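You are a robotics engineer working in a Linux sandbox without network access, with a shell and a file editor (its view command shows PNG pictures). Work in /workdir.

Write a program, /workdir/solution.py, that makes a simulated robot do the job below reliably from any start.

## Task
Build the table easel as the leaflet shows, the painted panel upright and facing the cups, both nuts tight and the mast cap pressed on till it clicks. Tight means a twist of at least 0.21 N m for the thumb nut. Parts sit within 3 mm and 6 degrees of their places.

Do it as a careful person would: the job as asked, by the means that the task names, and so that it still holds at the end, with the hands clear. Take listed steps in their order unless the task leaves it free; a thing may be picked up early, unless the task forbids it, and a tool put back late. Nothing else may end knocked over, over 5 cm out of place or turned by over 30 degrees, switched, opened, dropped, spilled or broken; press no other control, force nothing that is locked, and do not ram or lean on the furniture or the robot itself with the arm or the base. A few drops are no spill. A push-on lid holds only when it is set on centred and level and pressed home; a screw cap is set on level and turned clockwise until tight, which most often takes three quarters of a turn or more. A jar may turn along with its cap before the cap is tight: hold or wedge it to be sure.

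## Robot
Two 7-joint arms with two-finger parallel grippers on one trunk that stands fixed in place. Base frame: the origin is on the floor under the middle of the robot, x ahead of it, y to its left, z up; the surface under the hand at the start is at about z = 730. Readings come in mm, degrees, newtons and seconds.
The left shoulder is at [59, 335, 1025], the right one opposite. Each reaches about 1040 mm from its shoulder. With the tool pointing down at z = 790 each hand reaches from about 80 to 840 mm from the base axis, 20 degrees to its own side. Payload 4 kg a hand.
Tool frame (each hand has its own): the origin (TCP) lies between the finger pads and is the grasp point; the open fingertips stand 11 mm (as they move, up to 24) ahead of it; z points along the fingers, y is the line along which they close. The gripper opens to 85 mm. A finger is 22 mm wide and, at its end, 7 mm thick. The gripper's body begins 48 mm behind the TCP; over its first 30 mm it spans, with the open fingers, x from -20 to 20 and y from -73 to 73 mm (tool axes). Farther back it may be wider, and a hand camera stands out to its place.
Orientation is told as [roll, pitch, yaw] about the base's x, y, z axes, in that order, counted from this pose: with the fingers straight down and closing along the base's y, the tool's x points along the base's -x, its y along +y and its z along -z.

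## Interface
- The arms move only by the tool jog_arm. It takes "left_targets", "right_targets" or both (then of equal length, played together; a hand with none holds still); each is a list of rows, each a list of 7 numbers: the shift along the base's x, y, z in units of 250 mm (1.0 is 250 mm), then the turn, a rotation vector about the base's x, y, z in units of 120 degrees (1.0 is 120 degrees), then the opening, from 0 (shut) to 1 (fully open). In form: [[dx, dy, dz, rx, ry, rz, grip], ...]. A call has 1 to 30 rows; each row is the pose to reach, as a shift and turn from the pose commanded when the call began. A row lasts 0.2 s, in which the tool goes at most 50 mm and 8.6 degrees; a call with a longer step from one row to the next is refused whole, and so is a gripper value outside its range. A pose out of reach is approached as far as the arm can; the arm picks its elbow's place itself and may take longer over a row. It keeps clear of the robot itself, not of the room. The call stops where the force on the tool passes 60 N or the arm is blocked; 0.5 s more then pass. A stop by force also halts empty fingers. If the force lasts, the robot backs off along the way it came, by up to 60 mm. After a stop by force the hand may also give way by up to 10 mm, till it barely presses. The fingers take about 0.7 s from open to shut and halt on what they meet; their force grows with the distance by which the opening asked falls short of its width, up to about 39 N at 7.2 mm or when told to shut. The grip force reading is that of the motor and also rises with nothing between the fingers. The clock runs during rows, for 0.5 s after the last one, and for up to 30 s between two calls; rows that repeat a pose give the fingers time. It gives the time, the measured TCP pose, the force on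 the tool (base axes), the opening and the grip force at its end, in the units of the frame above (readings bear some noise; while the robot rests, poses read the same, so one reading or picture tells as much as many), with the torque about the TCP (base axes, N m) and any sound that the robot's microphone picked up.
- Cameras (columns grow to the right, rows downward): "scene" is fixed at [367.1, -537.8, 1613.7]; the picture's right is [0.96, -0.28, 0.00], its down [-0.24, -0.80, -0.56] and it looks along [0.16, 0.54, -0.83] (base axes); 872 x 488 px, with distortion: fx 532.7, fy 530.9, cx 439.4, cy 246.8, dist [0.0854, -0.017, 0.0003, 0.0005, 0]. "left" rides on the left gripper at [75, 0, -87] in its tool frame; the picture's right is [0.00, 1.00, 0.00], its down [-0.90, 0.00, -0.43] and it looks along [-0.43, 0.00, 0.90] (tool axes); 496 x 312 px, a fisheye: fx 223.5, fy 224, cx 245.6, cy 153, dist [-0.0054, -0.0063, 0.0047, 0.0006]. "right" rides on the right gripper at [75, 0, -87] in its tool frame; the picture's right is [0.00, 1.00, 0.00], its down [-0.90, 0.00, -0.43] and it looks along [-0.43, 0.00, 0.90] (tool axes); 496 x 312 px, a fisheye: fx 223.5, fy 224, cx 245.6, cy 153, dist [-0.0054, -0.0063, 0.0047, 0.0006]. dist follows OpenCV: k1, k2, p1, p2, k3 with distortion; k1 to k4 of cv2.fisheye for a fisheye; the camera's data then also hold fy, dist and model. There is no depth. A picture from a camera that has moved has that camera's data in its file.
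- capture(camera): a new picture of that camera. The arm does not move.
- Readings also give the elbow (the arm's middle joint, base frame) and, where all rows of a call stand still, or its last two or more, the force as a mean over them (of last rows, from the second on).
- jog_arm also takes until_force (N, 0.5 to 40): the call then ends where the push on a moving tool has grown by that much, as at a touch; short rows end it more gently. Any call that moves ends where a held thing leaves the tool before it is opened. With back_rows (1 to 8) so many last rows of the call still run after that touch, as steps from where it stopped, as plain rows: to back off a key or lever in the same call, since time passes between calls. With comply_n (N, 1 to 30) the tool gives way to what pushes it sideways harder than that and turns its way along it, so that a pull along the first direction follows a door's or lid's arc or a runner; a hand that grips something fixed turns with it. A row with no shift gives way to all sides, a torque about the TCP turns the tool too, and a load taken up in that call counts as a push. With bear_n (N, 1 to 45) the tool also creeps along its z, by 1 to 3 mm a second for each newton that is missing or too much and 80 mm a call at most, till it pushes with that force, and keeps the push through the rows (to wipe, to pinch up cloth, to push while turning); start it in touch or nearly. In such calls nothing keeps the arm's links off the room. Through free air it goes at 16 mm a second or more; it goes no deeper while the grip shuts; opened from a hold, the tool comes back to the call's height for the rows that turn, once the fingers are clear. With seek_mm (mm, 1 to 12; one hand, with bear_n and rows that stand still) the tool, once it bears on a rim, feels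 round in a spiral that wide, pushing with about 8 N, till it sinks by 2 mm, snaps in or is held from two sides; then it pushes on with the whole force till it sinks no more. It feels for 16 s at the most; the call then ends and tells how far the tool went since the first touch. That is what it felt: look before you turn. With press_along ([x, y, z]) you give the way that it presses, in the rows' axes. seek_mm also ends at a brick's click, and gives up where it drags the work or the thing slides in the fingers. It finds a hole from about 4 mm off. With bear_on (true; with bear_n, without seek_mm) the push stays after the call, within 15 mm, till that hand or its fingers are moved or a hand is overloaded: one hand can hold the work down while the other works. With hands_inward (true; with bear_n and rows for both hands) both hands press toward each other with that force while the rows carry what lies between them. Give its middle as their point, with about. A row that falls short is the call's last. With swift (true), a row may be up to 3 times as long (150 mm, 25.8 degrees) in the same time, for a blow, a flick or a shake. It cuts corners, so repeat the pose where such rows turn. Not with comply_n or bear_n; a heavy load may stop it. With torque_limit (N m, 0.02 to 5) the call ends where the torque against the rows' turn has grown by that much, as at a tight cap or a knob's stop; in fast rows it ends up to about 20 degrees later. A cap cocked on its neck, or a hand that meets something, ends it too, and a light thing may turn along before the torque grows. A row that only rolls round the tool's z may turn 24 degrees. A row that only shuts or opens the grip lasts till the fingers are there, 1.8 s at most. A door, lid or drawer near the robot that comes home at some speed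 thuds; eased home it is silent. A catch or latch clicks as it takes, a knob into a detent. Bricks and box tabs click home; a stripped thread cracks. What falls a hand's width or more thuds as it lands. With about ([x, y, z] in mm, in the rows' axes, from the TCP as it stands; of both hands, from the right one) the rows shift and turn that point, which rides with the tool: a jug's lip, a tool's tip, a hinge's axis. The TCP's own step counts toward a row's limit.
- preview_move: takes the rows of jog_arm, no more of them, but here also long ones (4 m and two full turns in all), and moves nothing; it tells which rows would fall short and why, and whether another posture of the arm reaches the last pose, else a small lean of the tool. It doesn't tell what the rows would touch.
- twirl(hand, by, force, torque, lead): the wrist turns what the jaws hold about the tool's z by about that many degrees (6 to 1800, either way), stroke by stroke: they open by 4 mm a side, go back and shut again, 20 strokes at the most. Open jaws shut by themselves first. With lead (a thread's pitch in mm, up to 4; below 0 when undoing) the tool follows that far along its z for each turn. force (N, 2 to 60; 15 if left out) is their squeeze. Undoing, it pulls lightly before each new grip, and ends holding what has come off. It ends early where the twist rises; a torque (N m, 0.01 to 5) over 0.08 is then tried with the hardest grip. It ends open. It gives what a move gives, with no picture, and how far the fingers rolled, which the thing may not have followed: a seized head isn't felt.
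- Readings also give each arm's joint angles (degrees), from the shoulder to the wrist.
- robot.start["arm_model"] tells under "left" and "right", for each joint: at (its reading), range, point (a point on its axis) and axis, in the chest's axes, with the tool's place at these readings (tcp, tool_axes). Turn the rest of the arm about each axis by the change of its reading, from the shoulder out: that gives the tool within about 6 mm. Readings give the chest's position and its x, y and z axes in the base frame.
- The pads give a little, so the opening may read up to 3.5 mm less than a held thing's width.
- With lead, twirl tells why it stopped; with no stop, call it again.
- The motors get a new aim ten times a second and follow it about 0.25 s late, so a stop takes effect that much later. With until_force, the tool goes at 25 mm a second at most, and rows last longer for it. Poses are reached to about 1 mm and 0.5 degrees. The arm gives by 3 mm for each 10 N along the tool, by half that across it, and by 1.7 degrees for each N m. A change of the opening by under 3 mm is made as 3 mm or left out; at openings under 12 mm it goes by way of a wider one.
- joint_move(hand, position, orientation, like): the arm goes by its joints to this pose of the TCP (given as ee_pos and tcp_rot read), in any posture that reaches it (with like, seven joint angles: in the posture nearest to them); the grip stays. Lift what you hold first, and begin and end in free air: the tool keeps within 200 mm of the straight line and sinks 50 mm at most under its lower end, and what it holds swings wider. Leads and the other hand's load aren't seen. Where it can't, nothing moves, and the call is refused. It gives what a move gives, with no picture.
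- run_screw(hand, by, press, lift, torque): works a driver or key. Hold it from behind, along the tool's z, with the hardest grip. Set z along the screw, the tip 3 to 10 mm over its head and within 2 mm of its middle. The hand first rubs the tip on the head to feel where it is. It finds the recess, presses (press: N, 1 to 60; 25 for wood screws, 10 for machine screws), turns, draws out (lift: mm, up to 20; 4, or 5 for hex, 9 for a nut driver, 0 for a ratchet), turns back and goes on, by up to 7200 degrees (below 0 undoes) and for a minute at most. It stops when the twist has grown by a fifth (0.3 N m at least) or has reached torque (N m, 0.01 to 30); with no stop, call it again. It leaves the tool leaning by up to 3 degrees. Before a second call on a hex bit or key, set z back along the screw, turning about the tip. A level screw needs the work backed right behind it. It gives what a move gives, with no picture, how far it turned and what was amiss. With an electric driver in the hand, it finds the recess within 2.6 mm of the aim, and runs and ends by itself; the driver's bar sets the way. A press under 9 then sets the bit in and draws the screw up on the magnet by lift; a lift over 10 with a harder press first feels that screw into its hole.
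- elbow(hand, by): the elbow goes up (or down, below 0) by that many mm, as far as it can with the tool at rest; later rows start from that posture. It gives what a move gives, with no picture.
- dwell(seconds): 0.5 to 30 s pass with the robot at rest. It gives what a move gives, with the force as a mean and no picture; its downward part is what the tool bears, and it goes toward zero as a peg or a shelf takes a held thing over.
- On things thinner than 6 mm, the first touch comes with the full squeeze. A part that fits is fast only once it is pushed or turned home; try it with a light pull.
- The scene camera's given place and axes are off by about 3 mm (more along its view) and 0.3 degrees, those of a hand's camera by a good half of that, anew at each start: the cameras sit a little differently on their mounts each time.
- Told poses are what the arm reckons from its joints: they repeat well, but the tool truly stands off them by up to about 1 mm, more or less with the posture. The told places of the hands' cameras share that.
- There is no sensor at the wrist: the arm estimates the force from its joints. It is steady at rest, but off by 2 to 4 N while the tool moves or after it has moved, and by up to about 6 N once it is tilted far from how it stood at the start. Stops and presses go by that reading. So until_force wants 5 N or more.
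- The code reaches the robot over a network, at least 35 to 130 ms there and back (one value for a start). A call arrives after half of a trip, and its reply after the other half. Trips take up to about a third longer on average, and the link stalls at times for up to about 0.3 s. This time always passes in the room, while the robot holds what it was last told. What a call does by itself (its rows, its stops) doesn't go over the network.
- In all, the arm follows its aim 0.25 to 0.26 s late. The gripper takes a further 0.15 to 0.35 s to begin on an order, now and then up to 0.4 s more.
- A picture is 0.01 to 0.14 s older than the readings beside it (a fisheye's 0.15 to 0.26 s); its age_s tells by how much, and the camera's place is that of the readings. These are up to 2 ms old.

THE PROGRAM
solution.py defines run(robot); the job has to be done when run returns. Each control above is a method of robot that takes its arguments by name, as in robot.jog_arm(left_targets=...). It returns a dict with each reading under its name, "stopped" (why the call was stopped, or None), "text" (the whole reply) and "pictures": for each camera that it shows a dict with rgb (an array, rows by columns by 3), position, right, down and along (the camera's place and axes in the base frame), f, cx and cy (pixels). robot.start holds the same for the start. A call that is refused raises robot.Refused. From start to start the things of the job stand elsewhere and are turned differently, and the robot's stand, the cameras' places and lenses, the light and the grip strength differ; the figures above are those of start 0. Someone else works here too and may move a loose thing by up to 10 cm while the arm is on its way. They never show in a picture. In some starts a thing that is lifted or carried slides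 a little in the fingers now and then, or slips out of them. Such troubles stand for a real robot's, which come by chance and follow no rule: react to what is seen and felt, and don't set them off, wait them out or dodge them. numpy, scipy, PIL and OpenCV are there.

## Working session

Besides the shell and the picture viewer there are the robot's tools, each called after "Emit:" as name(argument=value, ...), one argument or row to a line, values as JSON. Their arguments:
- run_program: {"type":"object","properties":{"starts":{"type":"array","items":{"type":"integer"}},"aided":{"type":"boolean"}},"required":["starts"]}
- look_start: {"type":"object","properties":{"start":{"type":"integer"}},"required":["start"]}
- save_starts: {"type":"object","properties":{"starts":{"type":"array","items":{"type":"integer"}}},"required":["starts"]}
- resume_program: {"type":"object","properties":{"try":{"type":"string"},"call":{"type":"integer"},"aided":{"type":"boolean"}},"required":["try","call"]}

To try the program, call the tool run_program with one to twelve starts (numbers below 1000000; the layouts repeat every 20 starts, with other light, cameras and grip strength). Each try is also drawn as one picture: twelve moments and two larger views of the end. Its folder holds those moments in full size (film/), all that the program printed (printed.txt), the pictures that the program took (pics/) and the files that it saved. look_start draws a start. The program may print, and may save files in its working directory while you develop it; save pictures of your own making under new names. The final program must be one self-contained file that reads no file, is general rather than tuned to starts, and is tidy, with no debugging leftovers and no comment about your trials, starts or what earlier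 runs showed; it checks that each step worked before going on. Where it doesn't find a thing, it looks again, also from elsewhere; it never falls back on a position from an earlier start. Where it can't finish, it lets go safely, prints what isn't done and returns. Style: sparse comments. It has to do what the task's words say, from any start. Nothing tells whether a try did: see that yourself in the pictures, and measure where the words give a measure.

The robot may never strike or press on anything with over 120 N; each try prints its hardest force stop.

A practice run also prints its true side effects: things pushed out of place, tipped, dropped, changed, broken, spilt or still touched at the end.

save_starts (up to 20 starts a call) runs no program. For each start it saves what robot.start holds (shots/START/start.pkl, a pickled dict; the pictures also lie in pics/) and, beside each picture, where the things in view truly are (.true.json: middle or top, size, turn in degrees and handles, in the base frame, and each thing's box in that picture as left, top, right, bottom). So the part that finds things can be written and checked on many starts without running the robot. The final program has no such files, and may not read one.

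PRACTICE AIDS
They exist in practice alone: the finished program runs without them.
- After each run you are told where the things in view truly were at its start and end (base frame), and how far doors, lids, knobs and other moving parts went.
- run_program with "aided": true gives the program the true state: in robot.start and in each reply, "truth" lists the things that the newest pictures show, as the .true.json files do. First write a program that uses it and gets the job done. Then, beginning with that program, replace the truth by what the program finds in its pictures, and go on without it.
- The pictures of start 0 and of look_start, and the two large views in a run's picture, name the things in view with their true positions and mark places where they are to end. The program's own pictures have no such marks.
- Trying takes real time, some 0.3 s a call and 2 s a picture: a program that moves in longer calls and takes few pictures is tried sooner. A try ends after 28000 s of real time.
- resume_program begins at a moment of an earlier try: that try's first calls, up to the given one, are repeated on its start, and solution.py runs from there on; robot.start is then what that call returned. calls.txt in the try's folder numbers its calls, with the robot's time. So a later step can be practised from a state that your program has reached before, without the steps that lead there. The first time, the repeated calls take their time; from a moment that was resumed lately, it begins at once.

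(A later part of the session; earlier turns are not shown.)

```bash
cd /workdir && for f in room balls other use park look jaws push feel move note unwind chart put_back set_down budge; do cat src/h_rig.py src/i_job.py | awk -v f="def $f\\\\(" '$0 ~ f {p=1; print; next} p && /^    def /{exit} p' ; done; sed -n '124,190p' src/g_plan.py; awk '/^def fixtures/{p=1;print;next} p&&/^(def|class) /{exit} p' src/*.py; grep -n -A12 "def likeness" src/d_view.py; cat trial.py
```

```text
    def room(self, arm, *without):
        """What an arm has to keep clear of. For no arm in particular, the other one does not count."""
        things = [t for t in self.things if t not in without and not (arm and t is arm.thing)]
        wall = Solids.of([box(1500, (WALL, WALL + 500), (0, 1500), pose(self.mat.middle))])
        return Room(things, [wall] + [a.bulk() for a in self.arms if arm and a is not arm])

    def balls(self, arm):
        if arm.thing:
            return np.vstack([hand_balls(round(arm.opening)), load_balls(arm.thing, arm.hold)])
        return hand_balls(round(max(arm.opening, arm.grip)))

    def other(self, arm):
        return self.arms[arm is self.arms[0]]

    def use(self, arm):
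        if not self.other(arm).thing:
            self.park(self.other(arm))

    def park(self, arm, afresh=False):
        if gap(arm.aim, arm.rest)[0] > 20 and not self.travel(arm, arm.rest):
            self.rise(arm)
        if afresh or gap(arm.aim, arm.rest)[0] > 20 or not arm.at_ease(arm.q):
            began, q = self.reply['t'], arm.q  # dev
            angles = Rotation.from_matrix(arm.rest[:3, :3] @ DOWN).as_euler('xyz', degrees=True)
            for _ in range(3):
                with contextlib.suppress(self.robot.Refused):
                    self.read(self.robot.joint_move(hand=arm.name, position=arm.rest[:3, 3].tolist(), orientation=angles.tolist(),
                                                    like=np.degrees(arm.home).tolist()))
                    arm.aim = arm.rest if gap(arm.at, arm.rest)[0] < 3 else arm.at
                    break
            if gap(arm.aim, arm.rest)[0] > 20:
                raise Blocked(f'the {arm.name} arm could not be taken aside')
            log('   unwound', arm.name, np.degrees(q).round(), np.degrees(arm.q).round(), '%.1fs' % (self.reply['t'] - began), gap(arm.at, arm.aim))  # dev

    def look(self, arm):
        reply = self.robot.capture(camera=arm.name)
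        picture = reply['pictures'][arm.name]
        # The hand's pose and the camera's are two noisy readings of the same thing.
        arm.lenses.append(inv(arm.at) @ camera_pose(picture))
        lens = squared(np.mean(arm.lenses, 0))
        arm.at = squared((arm.at + camera_pose(picture) @ inv(lens)) / 2)
        if arm.thing:
            arm.thing.T = arm.at @ arm.hold
        view = View(picture, arm.at, arm.opening, arm.mount)
        view.told = arm.at @ lens
        view.number = self.shots = getattr(self, 'shots', -1) + 1  # dev
        view.truth = reply.get('truth')  # dev
        view.before = dict(things=[(t.kind, t.T) for t in self.things], fitted={k: self.things.index(t) for k, t in self.fitted.items() if t in self.things}, hand=arm.name, held=arm.thing and self.things.index(arm.thing), seat=arm.seat, width=arm.plan and arm.plan.grip.width)  # dev
        self.views.append(view)
        return view

    def jaws(self, arm, width):
        arm.grip = width
        self.jog({arm: [arm.aim]}, True)

    def push(self, arm, goal, force=7., step=4.):
        """The same, but the force reading is unsteady, so a stop counts only if it comes again at the same place."""
        stopped = self.feel(arm, goal, force, step)
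        for _ in range(3):
            if stopped and gap(arm.at, goal)[0] > .8:
                before, stopped = arm.at, self.feel(arm, goal, force + 1, min(step, 2))
                if gap(arm.at, before)[0] < 1.5:
                    break
        return stopped

    def feel(self, arm, goal, force=7., step=4.):
        """A straight move that ends at a touch. Tells whether it met something."""
        return bool(self.jog({arm: between(arm.aim, goal, step)}, True, until_force=force))

    def move(self, arm, *goals, touching=False):
        if self.jog({arm: chain([arm.aim, *goals])}, touching):
            raise Blocked(f'the {arm.name} arm was held up')

    def note(self, tag, views, things, *more):  # dev
        import pickle  # dev
        said = []  # dev
        for t in things:  # dev
            truth = [q for v in views for q in (getattr(v, 'truth', None) or []) if t.kind in q['name'] and not (t.kind in ('mast', 'panel') and q['name'].endswith(('cap', 'clamp')))]  # dev
            near = min(truth, key=lambda q: norm(t.middle - q['centre'])) if truth else None  # dev
            said.append('%s m%.2f' % (t.kind, merit(t, views[-1:], self.things)) + (' e%s t%d/%d' % ((t.middle - near['centre']).round(1), round(angle(t.T[:3, 2], Z)), near['tilt']) if near else ''))  # dev
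        log('%.0f' % self.reply['t'], tag, '#%s' % [getattr(v, 'number', -1) for v in views], *said, *more)  # dev
        with open('notes.pkl', 'ab') as f:  # dev
            for v in views: pickle.dump(dict(tag=tag, n=getattr(v, 'number', -1), png=cv2.imencode('.png', v.rgb)[1], cam=(v.focal, v.centre, v.bend, v.told, v.mount.error, v.grey), tool=v.tool, width=v.width, truth=getattr(v, 'truth', None), before=getattr(v, 'before', None), things=[(t.kind, t.T, t in things) for t in self.things]), f)  # dev


def rows_for(arm, poses):
    rows, last = [], np.zeros(3)
    for T in poses:
        turn = rotvec(T[:3, :3] @ arm.aim[:3, :3].T)
        last = min(turn, turn - 360 * unit(turn), key=lambda r: norm(r - last))
        rows.append(np.r_[(T[:3, 3] - arm.aim[:3, 3]) / 250, last / 120, arm.grip / 85].tolist())
    return rows


def fixtures(thing, mat):
    """The holders in which the kit's small parts and the panel come."""
    floor = thing.T[:3, 3] * [1, 1, 0] + Z * MAT
    if thing.kind == 'washer' and thing.T[2, 3] > MAT + 4:
        return [Thing('bar', pose(floor, mat.T[:3, :3]))]
    if thing.kind == 'peg':
        along = unit(thing.T[:3, 2] * [1, 1, 0])
        return [Thing('cradle', pose(floor + along * 18, swing(X, along)))]
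    if thing.kind == 'panel':
        return [Thing('feet', pose(floor, swing(Y, thing.T[:3, 1] * [1, 1, 0])))]
    return []


# ---------------------------------------------------------------- building

# The leaflet's steps: a part, and on which side of the easel it goes.
STEPS = [(kind, side) for kind, sides in (
    ('upright', SIDES), ('peg', SIDES), ('ledge', [0]), ('rail', [0]), ('washer', SIDES), ('nut', SIDES), ('mast', [0]),
    ('peg', [0]), ('panel', [0]), ('clamp', [0]), ('cap', [0]), ('cup', SIDES)) for side in sides]
SEARCH = [np.zeros(3)] + [n * r for r, k in ((.7, 4), (1.4, 6), (2.2, 9)) for n in circle(k)[np.argsort(np.arange(k) % 3, kind='stable')]]
PECKS = (0, .6, -.6, 1.2, -1.2, .3, -.3, .9, -.9, 1.7, -1.7)
# The thread's pitch, the height of a tight nut on its post, and more turning than it takes to get there.
PITCH, SEAT, RUN = 1.2, 172., 2900.
TWIST = .25
# How far the parts that take a peg give way under a push.
GIVE = {'upright': 2., 'rail': 9.}
# Sharp-edged fits go in corner first: the corner, the tilt, where it starts beside its place and how far past that it is drawn.
CORNERS = {
    'ledge': ((-10.5, 0, 0), (0, -15, 0), (-2, 2.5, 0), (2, 0, 0)),
    'mast': ((-4.2, 7.7, -21), (-10, -14, 0), (2, -2.5, 0), (-2.5, 1.2, 0)),
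    'clamp': ((-7.5, 11.5, 0), (-8, -10, 0), (-1.5, 1.5, 0), (2.5, -1.2, 0)),
    'cup': ((-19, 0, 4), (0, -8, 0), (2.2, 0, 0), (-.4, 0, 0)),
}
# How deep that corner is when the tilted part rests on the rim.
DIPS = {'ledge': 5.4, 'mast': 1.8, 'clamp': 2.3}


class Misfit(Exception):
    """A part does not go in, or its place is not to be seen."""


class Reversed(Exception):
    """A cup or the cap turns out to lie the other way round."""


class Site:
    """Where a part first meets its place (entry), where it is let go (handed), where it ends, and what guides it.

    Over the last `lead` mm before its entry it is already between other parts.
    """

    def unwind(self):
        """Rests an arm whose elbow or wrist has drifted into an awkward posture."""
        for arm in self.arms:
            if not arm.at_ease(arm.route(arm.q, arm.aim, arm.rest, self.balls(arm), self.room(arm))[1]):
                self.park(arm)

    def chart(self, views, cell=3., back=330, others=None):
        x, y = self.mat.middle[:2]
        return Chart(views, (x - 270, x + back), (y - 550, y + 570), others or self.things, cell)

    def put_back(self, arm):
        """Sets the held part down where it came from or, if that is off the mat or fails, on the open mat."""
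        thing, arm.plan.gapes = arm.thing, [arm.plan.gapes[0]] * 2
        foot = np.r_[place(arm.source, thing.shape.middle)[:2], place(arm.source, thing.shape.hull)[:, 2].min()]
        spots = [foot] + [np.r_[place(T, thing.shape.middle)[:2], MAT] for T in self.stages(thing)[:5] if thing.kind != 'panel']
        if foot[2] < MAT - 6:
            spots.append(spots.pop(0))
        for final in (shifted(arm.source, spot - foot) for spot in spots):
            with contextlib.suppress(Blocked):
                self.set_down(arm, final)
            if not arm.thing:
                thing.fallen |= thing.kind in ROUND
                return
        raise Blocked(f'the {thing.kind} could not be set down')

    def set_down(self, arm, final):
        thing = arm.thing
        self.reach(arm, shifted(final, Z * 35) @ inv(arm.hold), [final @ inv(arm.hold)])
        view = self.look(arm)
        self.follow_load(arm, view)
        self.note('stage', [view], [thing])  # dev
        self.bring(arm, shifted(final, Z * 8))
        self.push(arm, shifted(final, -Z * .5) @ inv(arm.hold), 6, 2)
        thing.T = final
        self.let_go(arm)

    def budge(self, thing, stages):
        """Holds a part wherever the fingers fit. One in the open is turned over, one in a tight spot is slid out."""
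        room, options = self.room(None, thing), pinches(thing)
        if options and (thing.kind in ROUND or self.clutter(thing).distance(place(thing.T, thing.shape.hull)).min() > 15):
            for final in (shifted(T, Z * 5) for T in stages[:12]):
                way = plan(self.arms, room, thing, [shifted(final, Z * 35), final], 12, options)
                if way:
                    log('budge lift', thing.kind, describe(way, thing.T, final))  # dev
                    self.take(thing, way)
                    return self.set_down(way.arm, final)
        slides = self.slides(thing)
        found = plan_slide(self.arms, room, thing, slides, options) or plan_slide(self.arms, room, thing, slides, pinches(thing, 2.5))
        if not found:
            raise Failed(f'there is no way to take the {thing.kind}')
        way, path = found
        first = thing.T @ way.taken
        log('budge slide', thing.kind, describe(way, thing.T, thing.T), [T[:3, 3] - first[:3, 3] for T in path])  # dev
        self.seize(thing, way)
        for T in [way.arm.aim @ inv(first) @ T for T in path]:
            self.push(way.arm, T, 9)
        self.let_go(way.arm)

    # ------------------------------------------------------------ putting together

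    for n, arm in enumerate(arms):
        take = strain(arm, takes) + np.array([g.cost for g in options])[:, None]
        give = np.mean([strain(arm, T @ tools) for T in track], 0) + taste(thing.kind, tools)
        for k in np.flatnonzero(np.isfinite(take.min(1) + give.min(1))):
            cost = take[k][:, None] + give[k] - 1.2 * np.einsum('ia,ja->ij', takes[k, :, :3, 0], gives[k, :, :3, 0])
            i, j = np.nonzero(np.isfinite(cost))
            ranked.append(np.column_stack([cost[i, j], np.full((len(i), 2), (n, k)), i, j]))
    ranked = np.vstack([np.zeros((0, 5))] + ranked)
    whole = Room([thing], room.groups)
    own = Room([thing])

    @functools.lru_cache(None)
    def can_take(k, i):
        width = gape(room, options[k], takes[k, i])
        if width and own.admits(hand_balls(width), [backed(takes[k, i], d) for d in (10, 25, STANDOFF)]):
            rising = [shifted(freed(thing, takes[k, i]), Z * d) for d in (8, 18, 30)]
            if room.admits(hand_balls(options[k].width), rising, 6 if thing.kind == 'panel' else 1):
                return width

    @functools.lru_cache(None)
    def can_give(k, j):
        width = gape(room, options[k], gives[k, j])
        way = chain(track, 12)
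        if width and room.admits(hand_balls(options[k].width), np.array([track[0]] + way) @ tools[k, j], 1):
            if room.admits(hand_balls(width), between(gives[k, j], backed(gives[k, j]), 12)):
                return width

    @functools.lru_cache(None)
    def reached(n, k, i):
        arm, tool = arms[n], takes[k, i]
        return arm.route(arm.q, arm.aim, backed(tool), hand_balls(can_take(k, i)), whole, [tool, lifted(arm, thing, tool)])[1]

    failures = {}
    for n, k, i, j in ranked[np.argsort(ranked[:, 0]), 1:].astype(int).tolist():
        if not (can_take(k, i) and can_give(k, j)):
            continue
        ends = [(n, end, *np.round(T[:3, [0, 2]] * 2).ravel()) for end, T in enumerate((takes[k, i], gives[k, j]))]
        if max(failures.get(end, 0) for end in ends) > 2:
            continue
        arm, grip, q = arms[n], options[k], reached(n, k, i)
        if q is not None:
            balls = np.vstack([hand_balls(grip.width), load_balls(thing, inv(tools[k, i]))])
            then = [*track[1:] @ tools[k, j], withdrawn(arm, gives[k, j])]
            if arm.route(q, lifted(arm, thing, takes[k, i]), start[k, j], balls, room, then)[0]:
                return Plan(arm, grip, tools[k, i], tools[k, j], (can_take(k, i), can_give(k, j)))
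        end = ends[reached(n, k, i) is not None]
        failures[end] = failures.get(end, 0) + 1
        tries -= 1
        if not tries:
            break


def plan_slide(arms, room, thing, slides, options, tries=40):
    """A way to pinch a thing and the tool's poses along one of the slides, or None."""
    same, whole = twins(thing.kind), Room([thing], room.groups)
    tools = same[None] @ np.reshape([g.T for g in options], (-1, 1, 4, 4))
    costs = np.array([strain(arm, thing.T @ tools) for arm in arms]) + np.array([g.cost for g in options])[:, None]
    for n, k, i in np.argwhere(costs < np.inf)[np.argsort(costs[costs < np.inf])]:
        arm, grip, tool = arms[n], options[k], thing.T @ tools[k, i]
        width = gape(room, grip, tool, (9, 6))
        if width and whole.admits(hand_balls(width), [backed(tool, d) for d in (10, 25, STANDOFF)]):
            for path in ([shifted(tool, shift) for shift in slide] for slide in slides):
                if room.admits(hand_balls(grip.width), chain(path, 10)) and gape(room, grip, path[-1], (9,)):
                    if arm.route(arm.q, arm.aim, backed(tool), hand_balls(width), whole, [tool, *path])[0]:
                        return Plan(arm, grip, tools[k, i], tools[k, i], (width, max(grip.width + 9, 12))), path
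                    tries -= 1
                    break
def fixtures(thing, mat):
    """The holders in which the kit's small parts and the panel come."""
    floor = thing.T[:3, 3] * [1, 1, 0] + Z * MAT
    if thing.kind == 'washer' and thing.T[2, 3] > MAT + 4:
        return [Thing('bar', pose(floor, mat.T[:3, :3]))]
    if thing.kind == 'peg':
        along = unit(thing.T[:3, 2] * [1, 1, 0])
        return [Thing('cradle', pose(floor + along * 18, swing(X, along)))]
    if thing.kind == 'panel':
        return [Thing('feet', pose(floor, swing(Y, thing.T[:3, 1] * [1, 1, 0])))]
    return []


# ---------------------------------------------------------------- building

# The leaflet's steps: a part, and on which side of the easel it goes.
STEPS = [(kind, side) for kind, sides in (
    ('upright', SIDES), ('peg', SIDES), ('ledge', [0]), ('rail', [0]), ('washer', SIDES), ('nut', SIDES), ('mast', [0]),
    ('peg', [0]), ('panel', [0]), ('clamp', [0]), ('cap', [0]), ('cup', SIDES)) for side in sides]
SEARCH = [np.zeros(3)] + [n * r for r, k in ((.7, 4), (1.4, 6), (2.2, 9)) for n in circle(k)[np.argsort(np.arange(k) % 3, kind='stable')]]
PECKS = (0, .6, -.6, 1.2, -1.2, .3, -.3, .9, -.9, 1.7, -1.7)
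# The thread's pitch, the height of a tight nut on its post, and more turning than it takes to get there.
PITCH, SEAT, RUN = 1.2, 172., 2900.
TWIST = .25
# How far the parts that take a peg give way under a push.
GIVE = {'upright': 2., 'rail': 9.}
# Sharp-edged fits go in corner first: the corner, the tilt, where it starts beside its place and how far past that it is drawn.
CORNERS = {
    'ledge': ((-10.5, 0, 0), (0, -15, 0), (-2, 2.5, 0), (2, 0, 0)),
    'mast': ((-4.2, 7.7, -21), (-10, -14, 0), (2, -2.5, 0), (-2.5, 1.2, 0)),
    'clamp': ((-7.5, 11.5, 0), (-8, -10, 0), (-1.5, 1.5, 0), (2.5, -1.2, 0)),
    'cup': ((-19, 0, 4), (0, -8, 0), (2.2, 0, 0), (-.4, 0, 0)),
}
# How deep that corner is when the tilted part rests on the rim.
DIPS = {'ledge': 5.4, 'mast': 1.8, 'clamp': 2.3}


109:    def likeness(self, colours, uv):
110-        rgb = self.sample(self.rgb, uv).reshape(*uv.shape[:-1], 3)
111-        r, g, b = np.moveaxis(np.log(rgb + np.float32(8)) - self.grey.astype(np.float32), -1, 0)
112-        warm, red = r - b, (r - g) / np.maximum(r - b, .1)
113-        glare = {'wood': ((rgb[..., 0] > 243) & (warm > .08)) * np.float32(.8),
114-                 'brass': (rgb[..., 1] > self.white - 20) * (.3 + .7 * ramp(warm, .3, .6))}
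115-        return [np.maximum(COLOURS[k](g, warm, red), glare.get(k, 0)) for k in colours]
116-
117-    def clear(self, points, others):
118-        """Which points neither the fingers nor other things hide."""
119-        eye = self.T[:3, 3]
120-        enter, leave = self.fingers.spans(eye, points)
121-        free = (leave - enter).max(1, initial=0) < .004
G=globals(); G['G']=G; exec(open('/workdir/devrun.py').read(), G)
n=_START.get(round(robot.start['left_ee_pos'][0],1))
log('start',n)
```

```bash
cd /workdir && grep -n -A12 "^COLOURS" src/d_view.py; awk '/def confirm\(/{p=1; print; next} p && /^    def /{exit} p' src/i_job.py | tail -12; for f in bulk takes within_reach; do awk -v f="def $f\\\\(" '$0 ~ f {p=1; print; next} p && /^    def |^class |^def /{exit} p' src/f_arm.py; done; awk '/def read\(/{p=1; print; next} p && /^    def /{exit} p' src/h_rig.py; grep -n -A3 "^def tip\|^def circle\|^def between\|^def chain\|^def doubt" src/*.py | cut -d- -f3- | cut -c1-170; cat build.sh; cat devrun.py | cut -c1-200 | head -30
```

```text
43:COLOURS = {
44-    'grey': lambda light, warm, red: ramp(np.abs(warm), .25, .12) * ramp(np.abs(light + .1), .7, .45),
45-    'slate': lambda light, warm, red: np.maximum(ramp(np.abs(warm), .3, .15) * ramp(light, .1, -.2) * ramp(light, -1.5, -1.1),
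46-                                                 .45 * ramp(warm, .7, .5) * ramp(light, -.5, -.8) * ramp(light, -2., -1.6)),
47-    'white': lambda light, warm, red: ramp(np.abs(warm), .38, .22) * (.6 * ramp(light, -1.2, -.8) + .4 * ramp(light, .05, .3)),
48-    'wood': lambda light, warm, red: ramp(warm, .15, .3) * (.5 + .5 * ramp(red, .28, .36)) * ramp(red, .6, .5) * ramp(red, .08, .16),
49-    'brown': lambda light, warm, red: ramp(warm, .12, .28) * ramp(red, .4, .5) * ramp(light, .1, -.15),
50-    'brass': lambda light, warm, red: ramp(warm, .5, .75) * ramp(red, .38, .3),
51-    'paint': lambda light, warm, red: np.maximum(ramp(warm, -.2, -.5), ramp(red, -.8, -2.)),
52-}
53-
54-
55-def camera_pose(picture):
            update(seen, [view], others, doubt((1., 1., .4), (tilt, tilt, 1.5)), doubt((4., 4., .4), (tilt, tilt, 6.)))
        if support(seen, [view], others)[1] > 40 and merit(seen, [view], others) < .33:
            self.note('not there', [view], [thing])  # dev
            raise Astray
        if thing.kind == 'cap' and hollowness(seen, [view]) < -.6:
            self.note('reversed', [view], [thing])  # dev
            thing.T, thing.views, thing.fallen, thing.checked = upended(seen), [view], True, False
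            raise Reversed
        was = thing.T  # dev
        thing.T = seen.T
        self.note('take', [view], [thing], offset(thing.T, was, thing.shape.middle).round(1))  # dev

    def bulk(self):
        points = self.forward(self.q)[1]
        wrist = place(self.at, -Z * WRIST)
        links = [(self.shoulder, points[3], 80), (points[3], wrist, 80), (wrist, place(self.at, Z * 40), 125)]
        return Solids.of([rod(r, 0, norm(b - a), a, unit(b - a)) for a, b, r in links])

    def takes(self, q, poses, room):
        """The last posture, if the arm can follow the poses with its forearm clear."""
        postures = self.follow(q, poses)
        if len(postures) == len(poses) and self.slack(postures[-1]) > 4:
            balls = np.vstack([beads(self.forward(p)[1][3], place(T, -Z * WRIST), 60) for p, T in zip(postures[::-2], poses[::-2])])
            if not room.touches(balls[:, :3], balls[:, 3]):
                return postures[-1]

    def within_reach(self, T, far=REACH - 15, near=280.):
        """The pose, shifted on the level till the wrist is neither too far from the shoulder nor too near."""
        out = T[:3, 3] - WRIST * T[:3, 2] - self.shoulder
        level = np.clip(norm(out[:2]), *np.sqrt(np.maximum(np.square([near, far]) - out[2] ** 2, 0)))
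        return shifted(T, unit(out * [1, 1, 0]) * (level - norm(out[:2])))

    def read(self, reply):
        for arm in self.arms:
            arm.read(reply)
            if arm.thing:
                arm.thing.T = arm.at @ arm.hold
        self.heard += str(reply.get('heard') or '')
        self.reply = reply  # dev
        if reply.get('heard'): log('   heard', reply['heard'])  # dev

src/a_geom.py:99:def between(A, B, mm=48., degrees=8.2):
    """Evenly spaced poses after A up to B."""
    d, r = B[:3, 3] - A[:3, 3], rotvec(B[:3, :3] @ A[:3, :3].T)
    n = int(max(1, np.ceil(norm(d) / mm), np.ceil(norm(r) / degrees)))

src/a_geom.py:106:def chain(poses, *limits):
    return [T for pair in zip(poses, poses[1:]) for T in between(*pair, *limits)]

src/b_shape.py:78:def circle(n):
    a = (np.arange(n) + .5) * 2 * np.pi / n
    return np.stack([np.cos(a), np.sin(a), 0 * a], 1)


src/d_view.py:8:def tip(width):
    """How far the fingertips stand ahead of the tool's origin."""
    return 24.5 - 57 * (1 - np.sqrt(1 - ((width / 2 - 5) / 57) ** 2))


src/d_view.py:194:def doubt(shift, turn, R=np.eye(3), pivot=np.zeros(3)):
    """Information matrix from standard deviations along and about the axes R, at a pivot beside a thing's middle."""
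    link = np.kron(np.eye(2), R.T) @ leverage(pivot)
    return link.T @ np.diag(np.r_[np.broadcast_to(shift, 3), np.broadcast_to(turn, 3)] ** -2.) @ link
#!/bin/bash
# build.sh [final]: joins src/*.py; 'final' strips the lines marked '# dev'
cd /workdir
if [ "$1" = final ]; then cat src/*.py | grep -v '# dev$' | cat -s > tmp/s.py; python - <<'P'
import re
s=''.join(l for f in sorted(__import__('glob').glob('/workdir/src/*.py')) for l in open(f) if not l.rstrip().endswith('# dev'))
open('/workdir/solution.py','w').write(re.sub(r'\n{4,}','\n\n\n',s))
P
else cat src/*.py > solution.py; fi
python -m py_compile solution.py && wc -l solution.py
# exec'd at the beginning of run() in dev builds: state dumps, tracebacks
import pickle as _pk, traceback as _tb, time as _tm, resource as _rs
_START={485.8:0,510.0:1,478.2:2,537.3:3,444.1:4,489.9:5,482.6:6,493.1:7,509.9:8,453.8:9,454.6:10,449.4:11,433.2:12,487.6:13,523.0:14,486.1:15,501.3:16,517.5:18,483.2:19}
def _dump(b,tag):
    st=dict(t=b.reply['t'],things=[(t.kind,t.T,t.checked,t.fallen) for t in b.things],fitted={k:b.things.index(t) for k,t in b.fitted.items() if t in b.things},
        arms=[(a.aim,a.grip,a.mount.error,a.mount.greys,a.mount.patch) for a in b.arms],shots=getattr(b,'shots',-1))
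    with open('states.pkl','ab') as f: _pk.dump((tag,st),f)
def _load(b,path,tag):
    with open(path,'rb') as f:
        while True:
            k,st=_pk.load(f)
            if k==tag: break
    b.things=[]
    for kind,T,c,fa in st['things']:
        t=Thing(kind,T); t.checked,t.fallen=c,fa; b.things.append(t)
    b.fitted={k:b.things[i] for k,i in st['fitted'].items()}; b.mat,b.base=b.things[:2]
    for a,(aim,g,e,grey,patch) in zip(b.arms,st['arms']): a.aim,a.grip,a.mount.error,a.mount.greys,a.mount.patch=aim,g,e,(grey if isinstance(grey,list) else [grey]*6),patch
    b.shots=st['shots']
_fit0=Builder.fit
def _fit(s,step):
    _dump(s,step); log('== %s t=%.1f cpu=%.0f mem=%d'%(step,s.reply['t'],_tm.process_time(),_rs.getrusage(0).ru_maxrss/1024)); return _fit0(s,step)
Builder.fit=_fit
_build0=Builder.build
def _build(s):
    try: return _build0(s)
    except Failed: raise
    except Exception: log(_tb.format_exc()); raise Failed('crash')
Builder.build=_build
```

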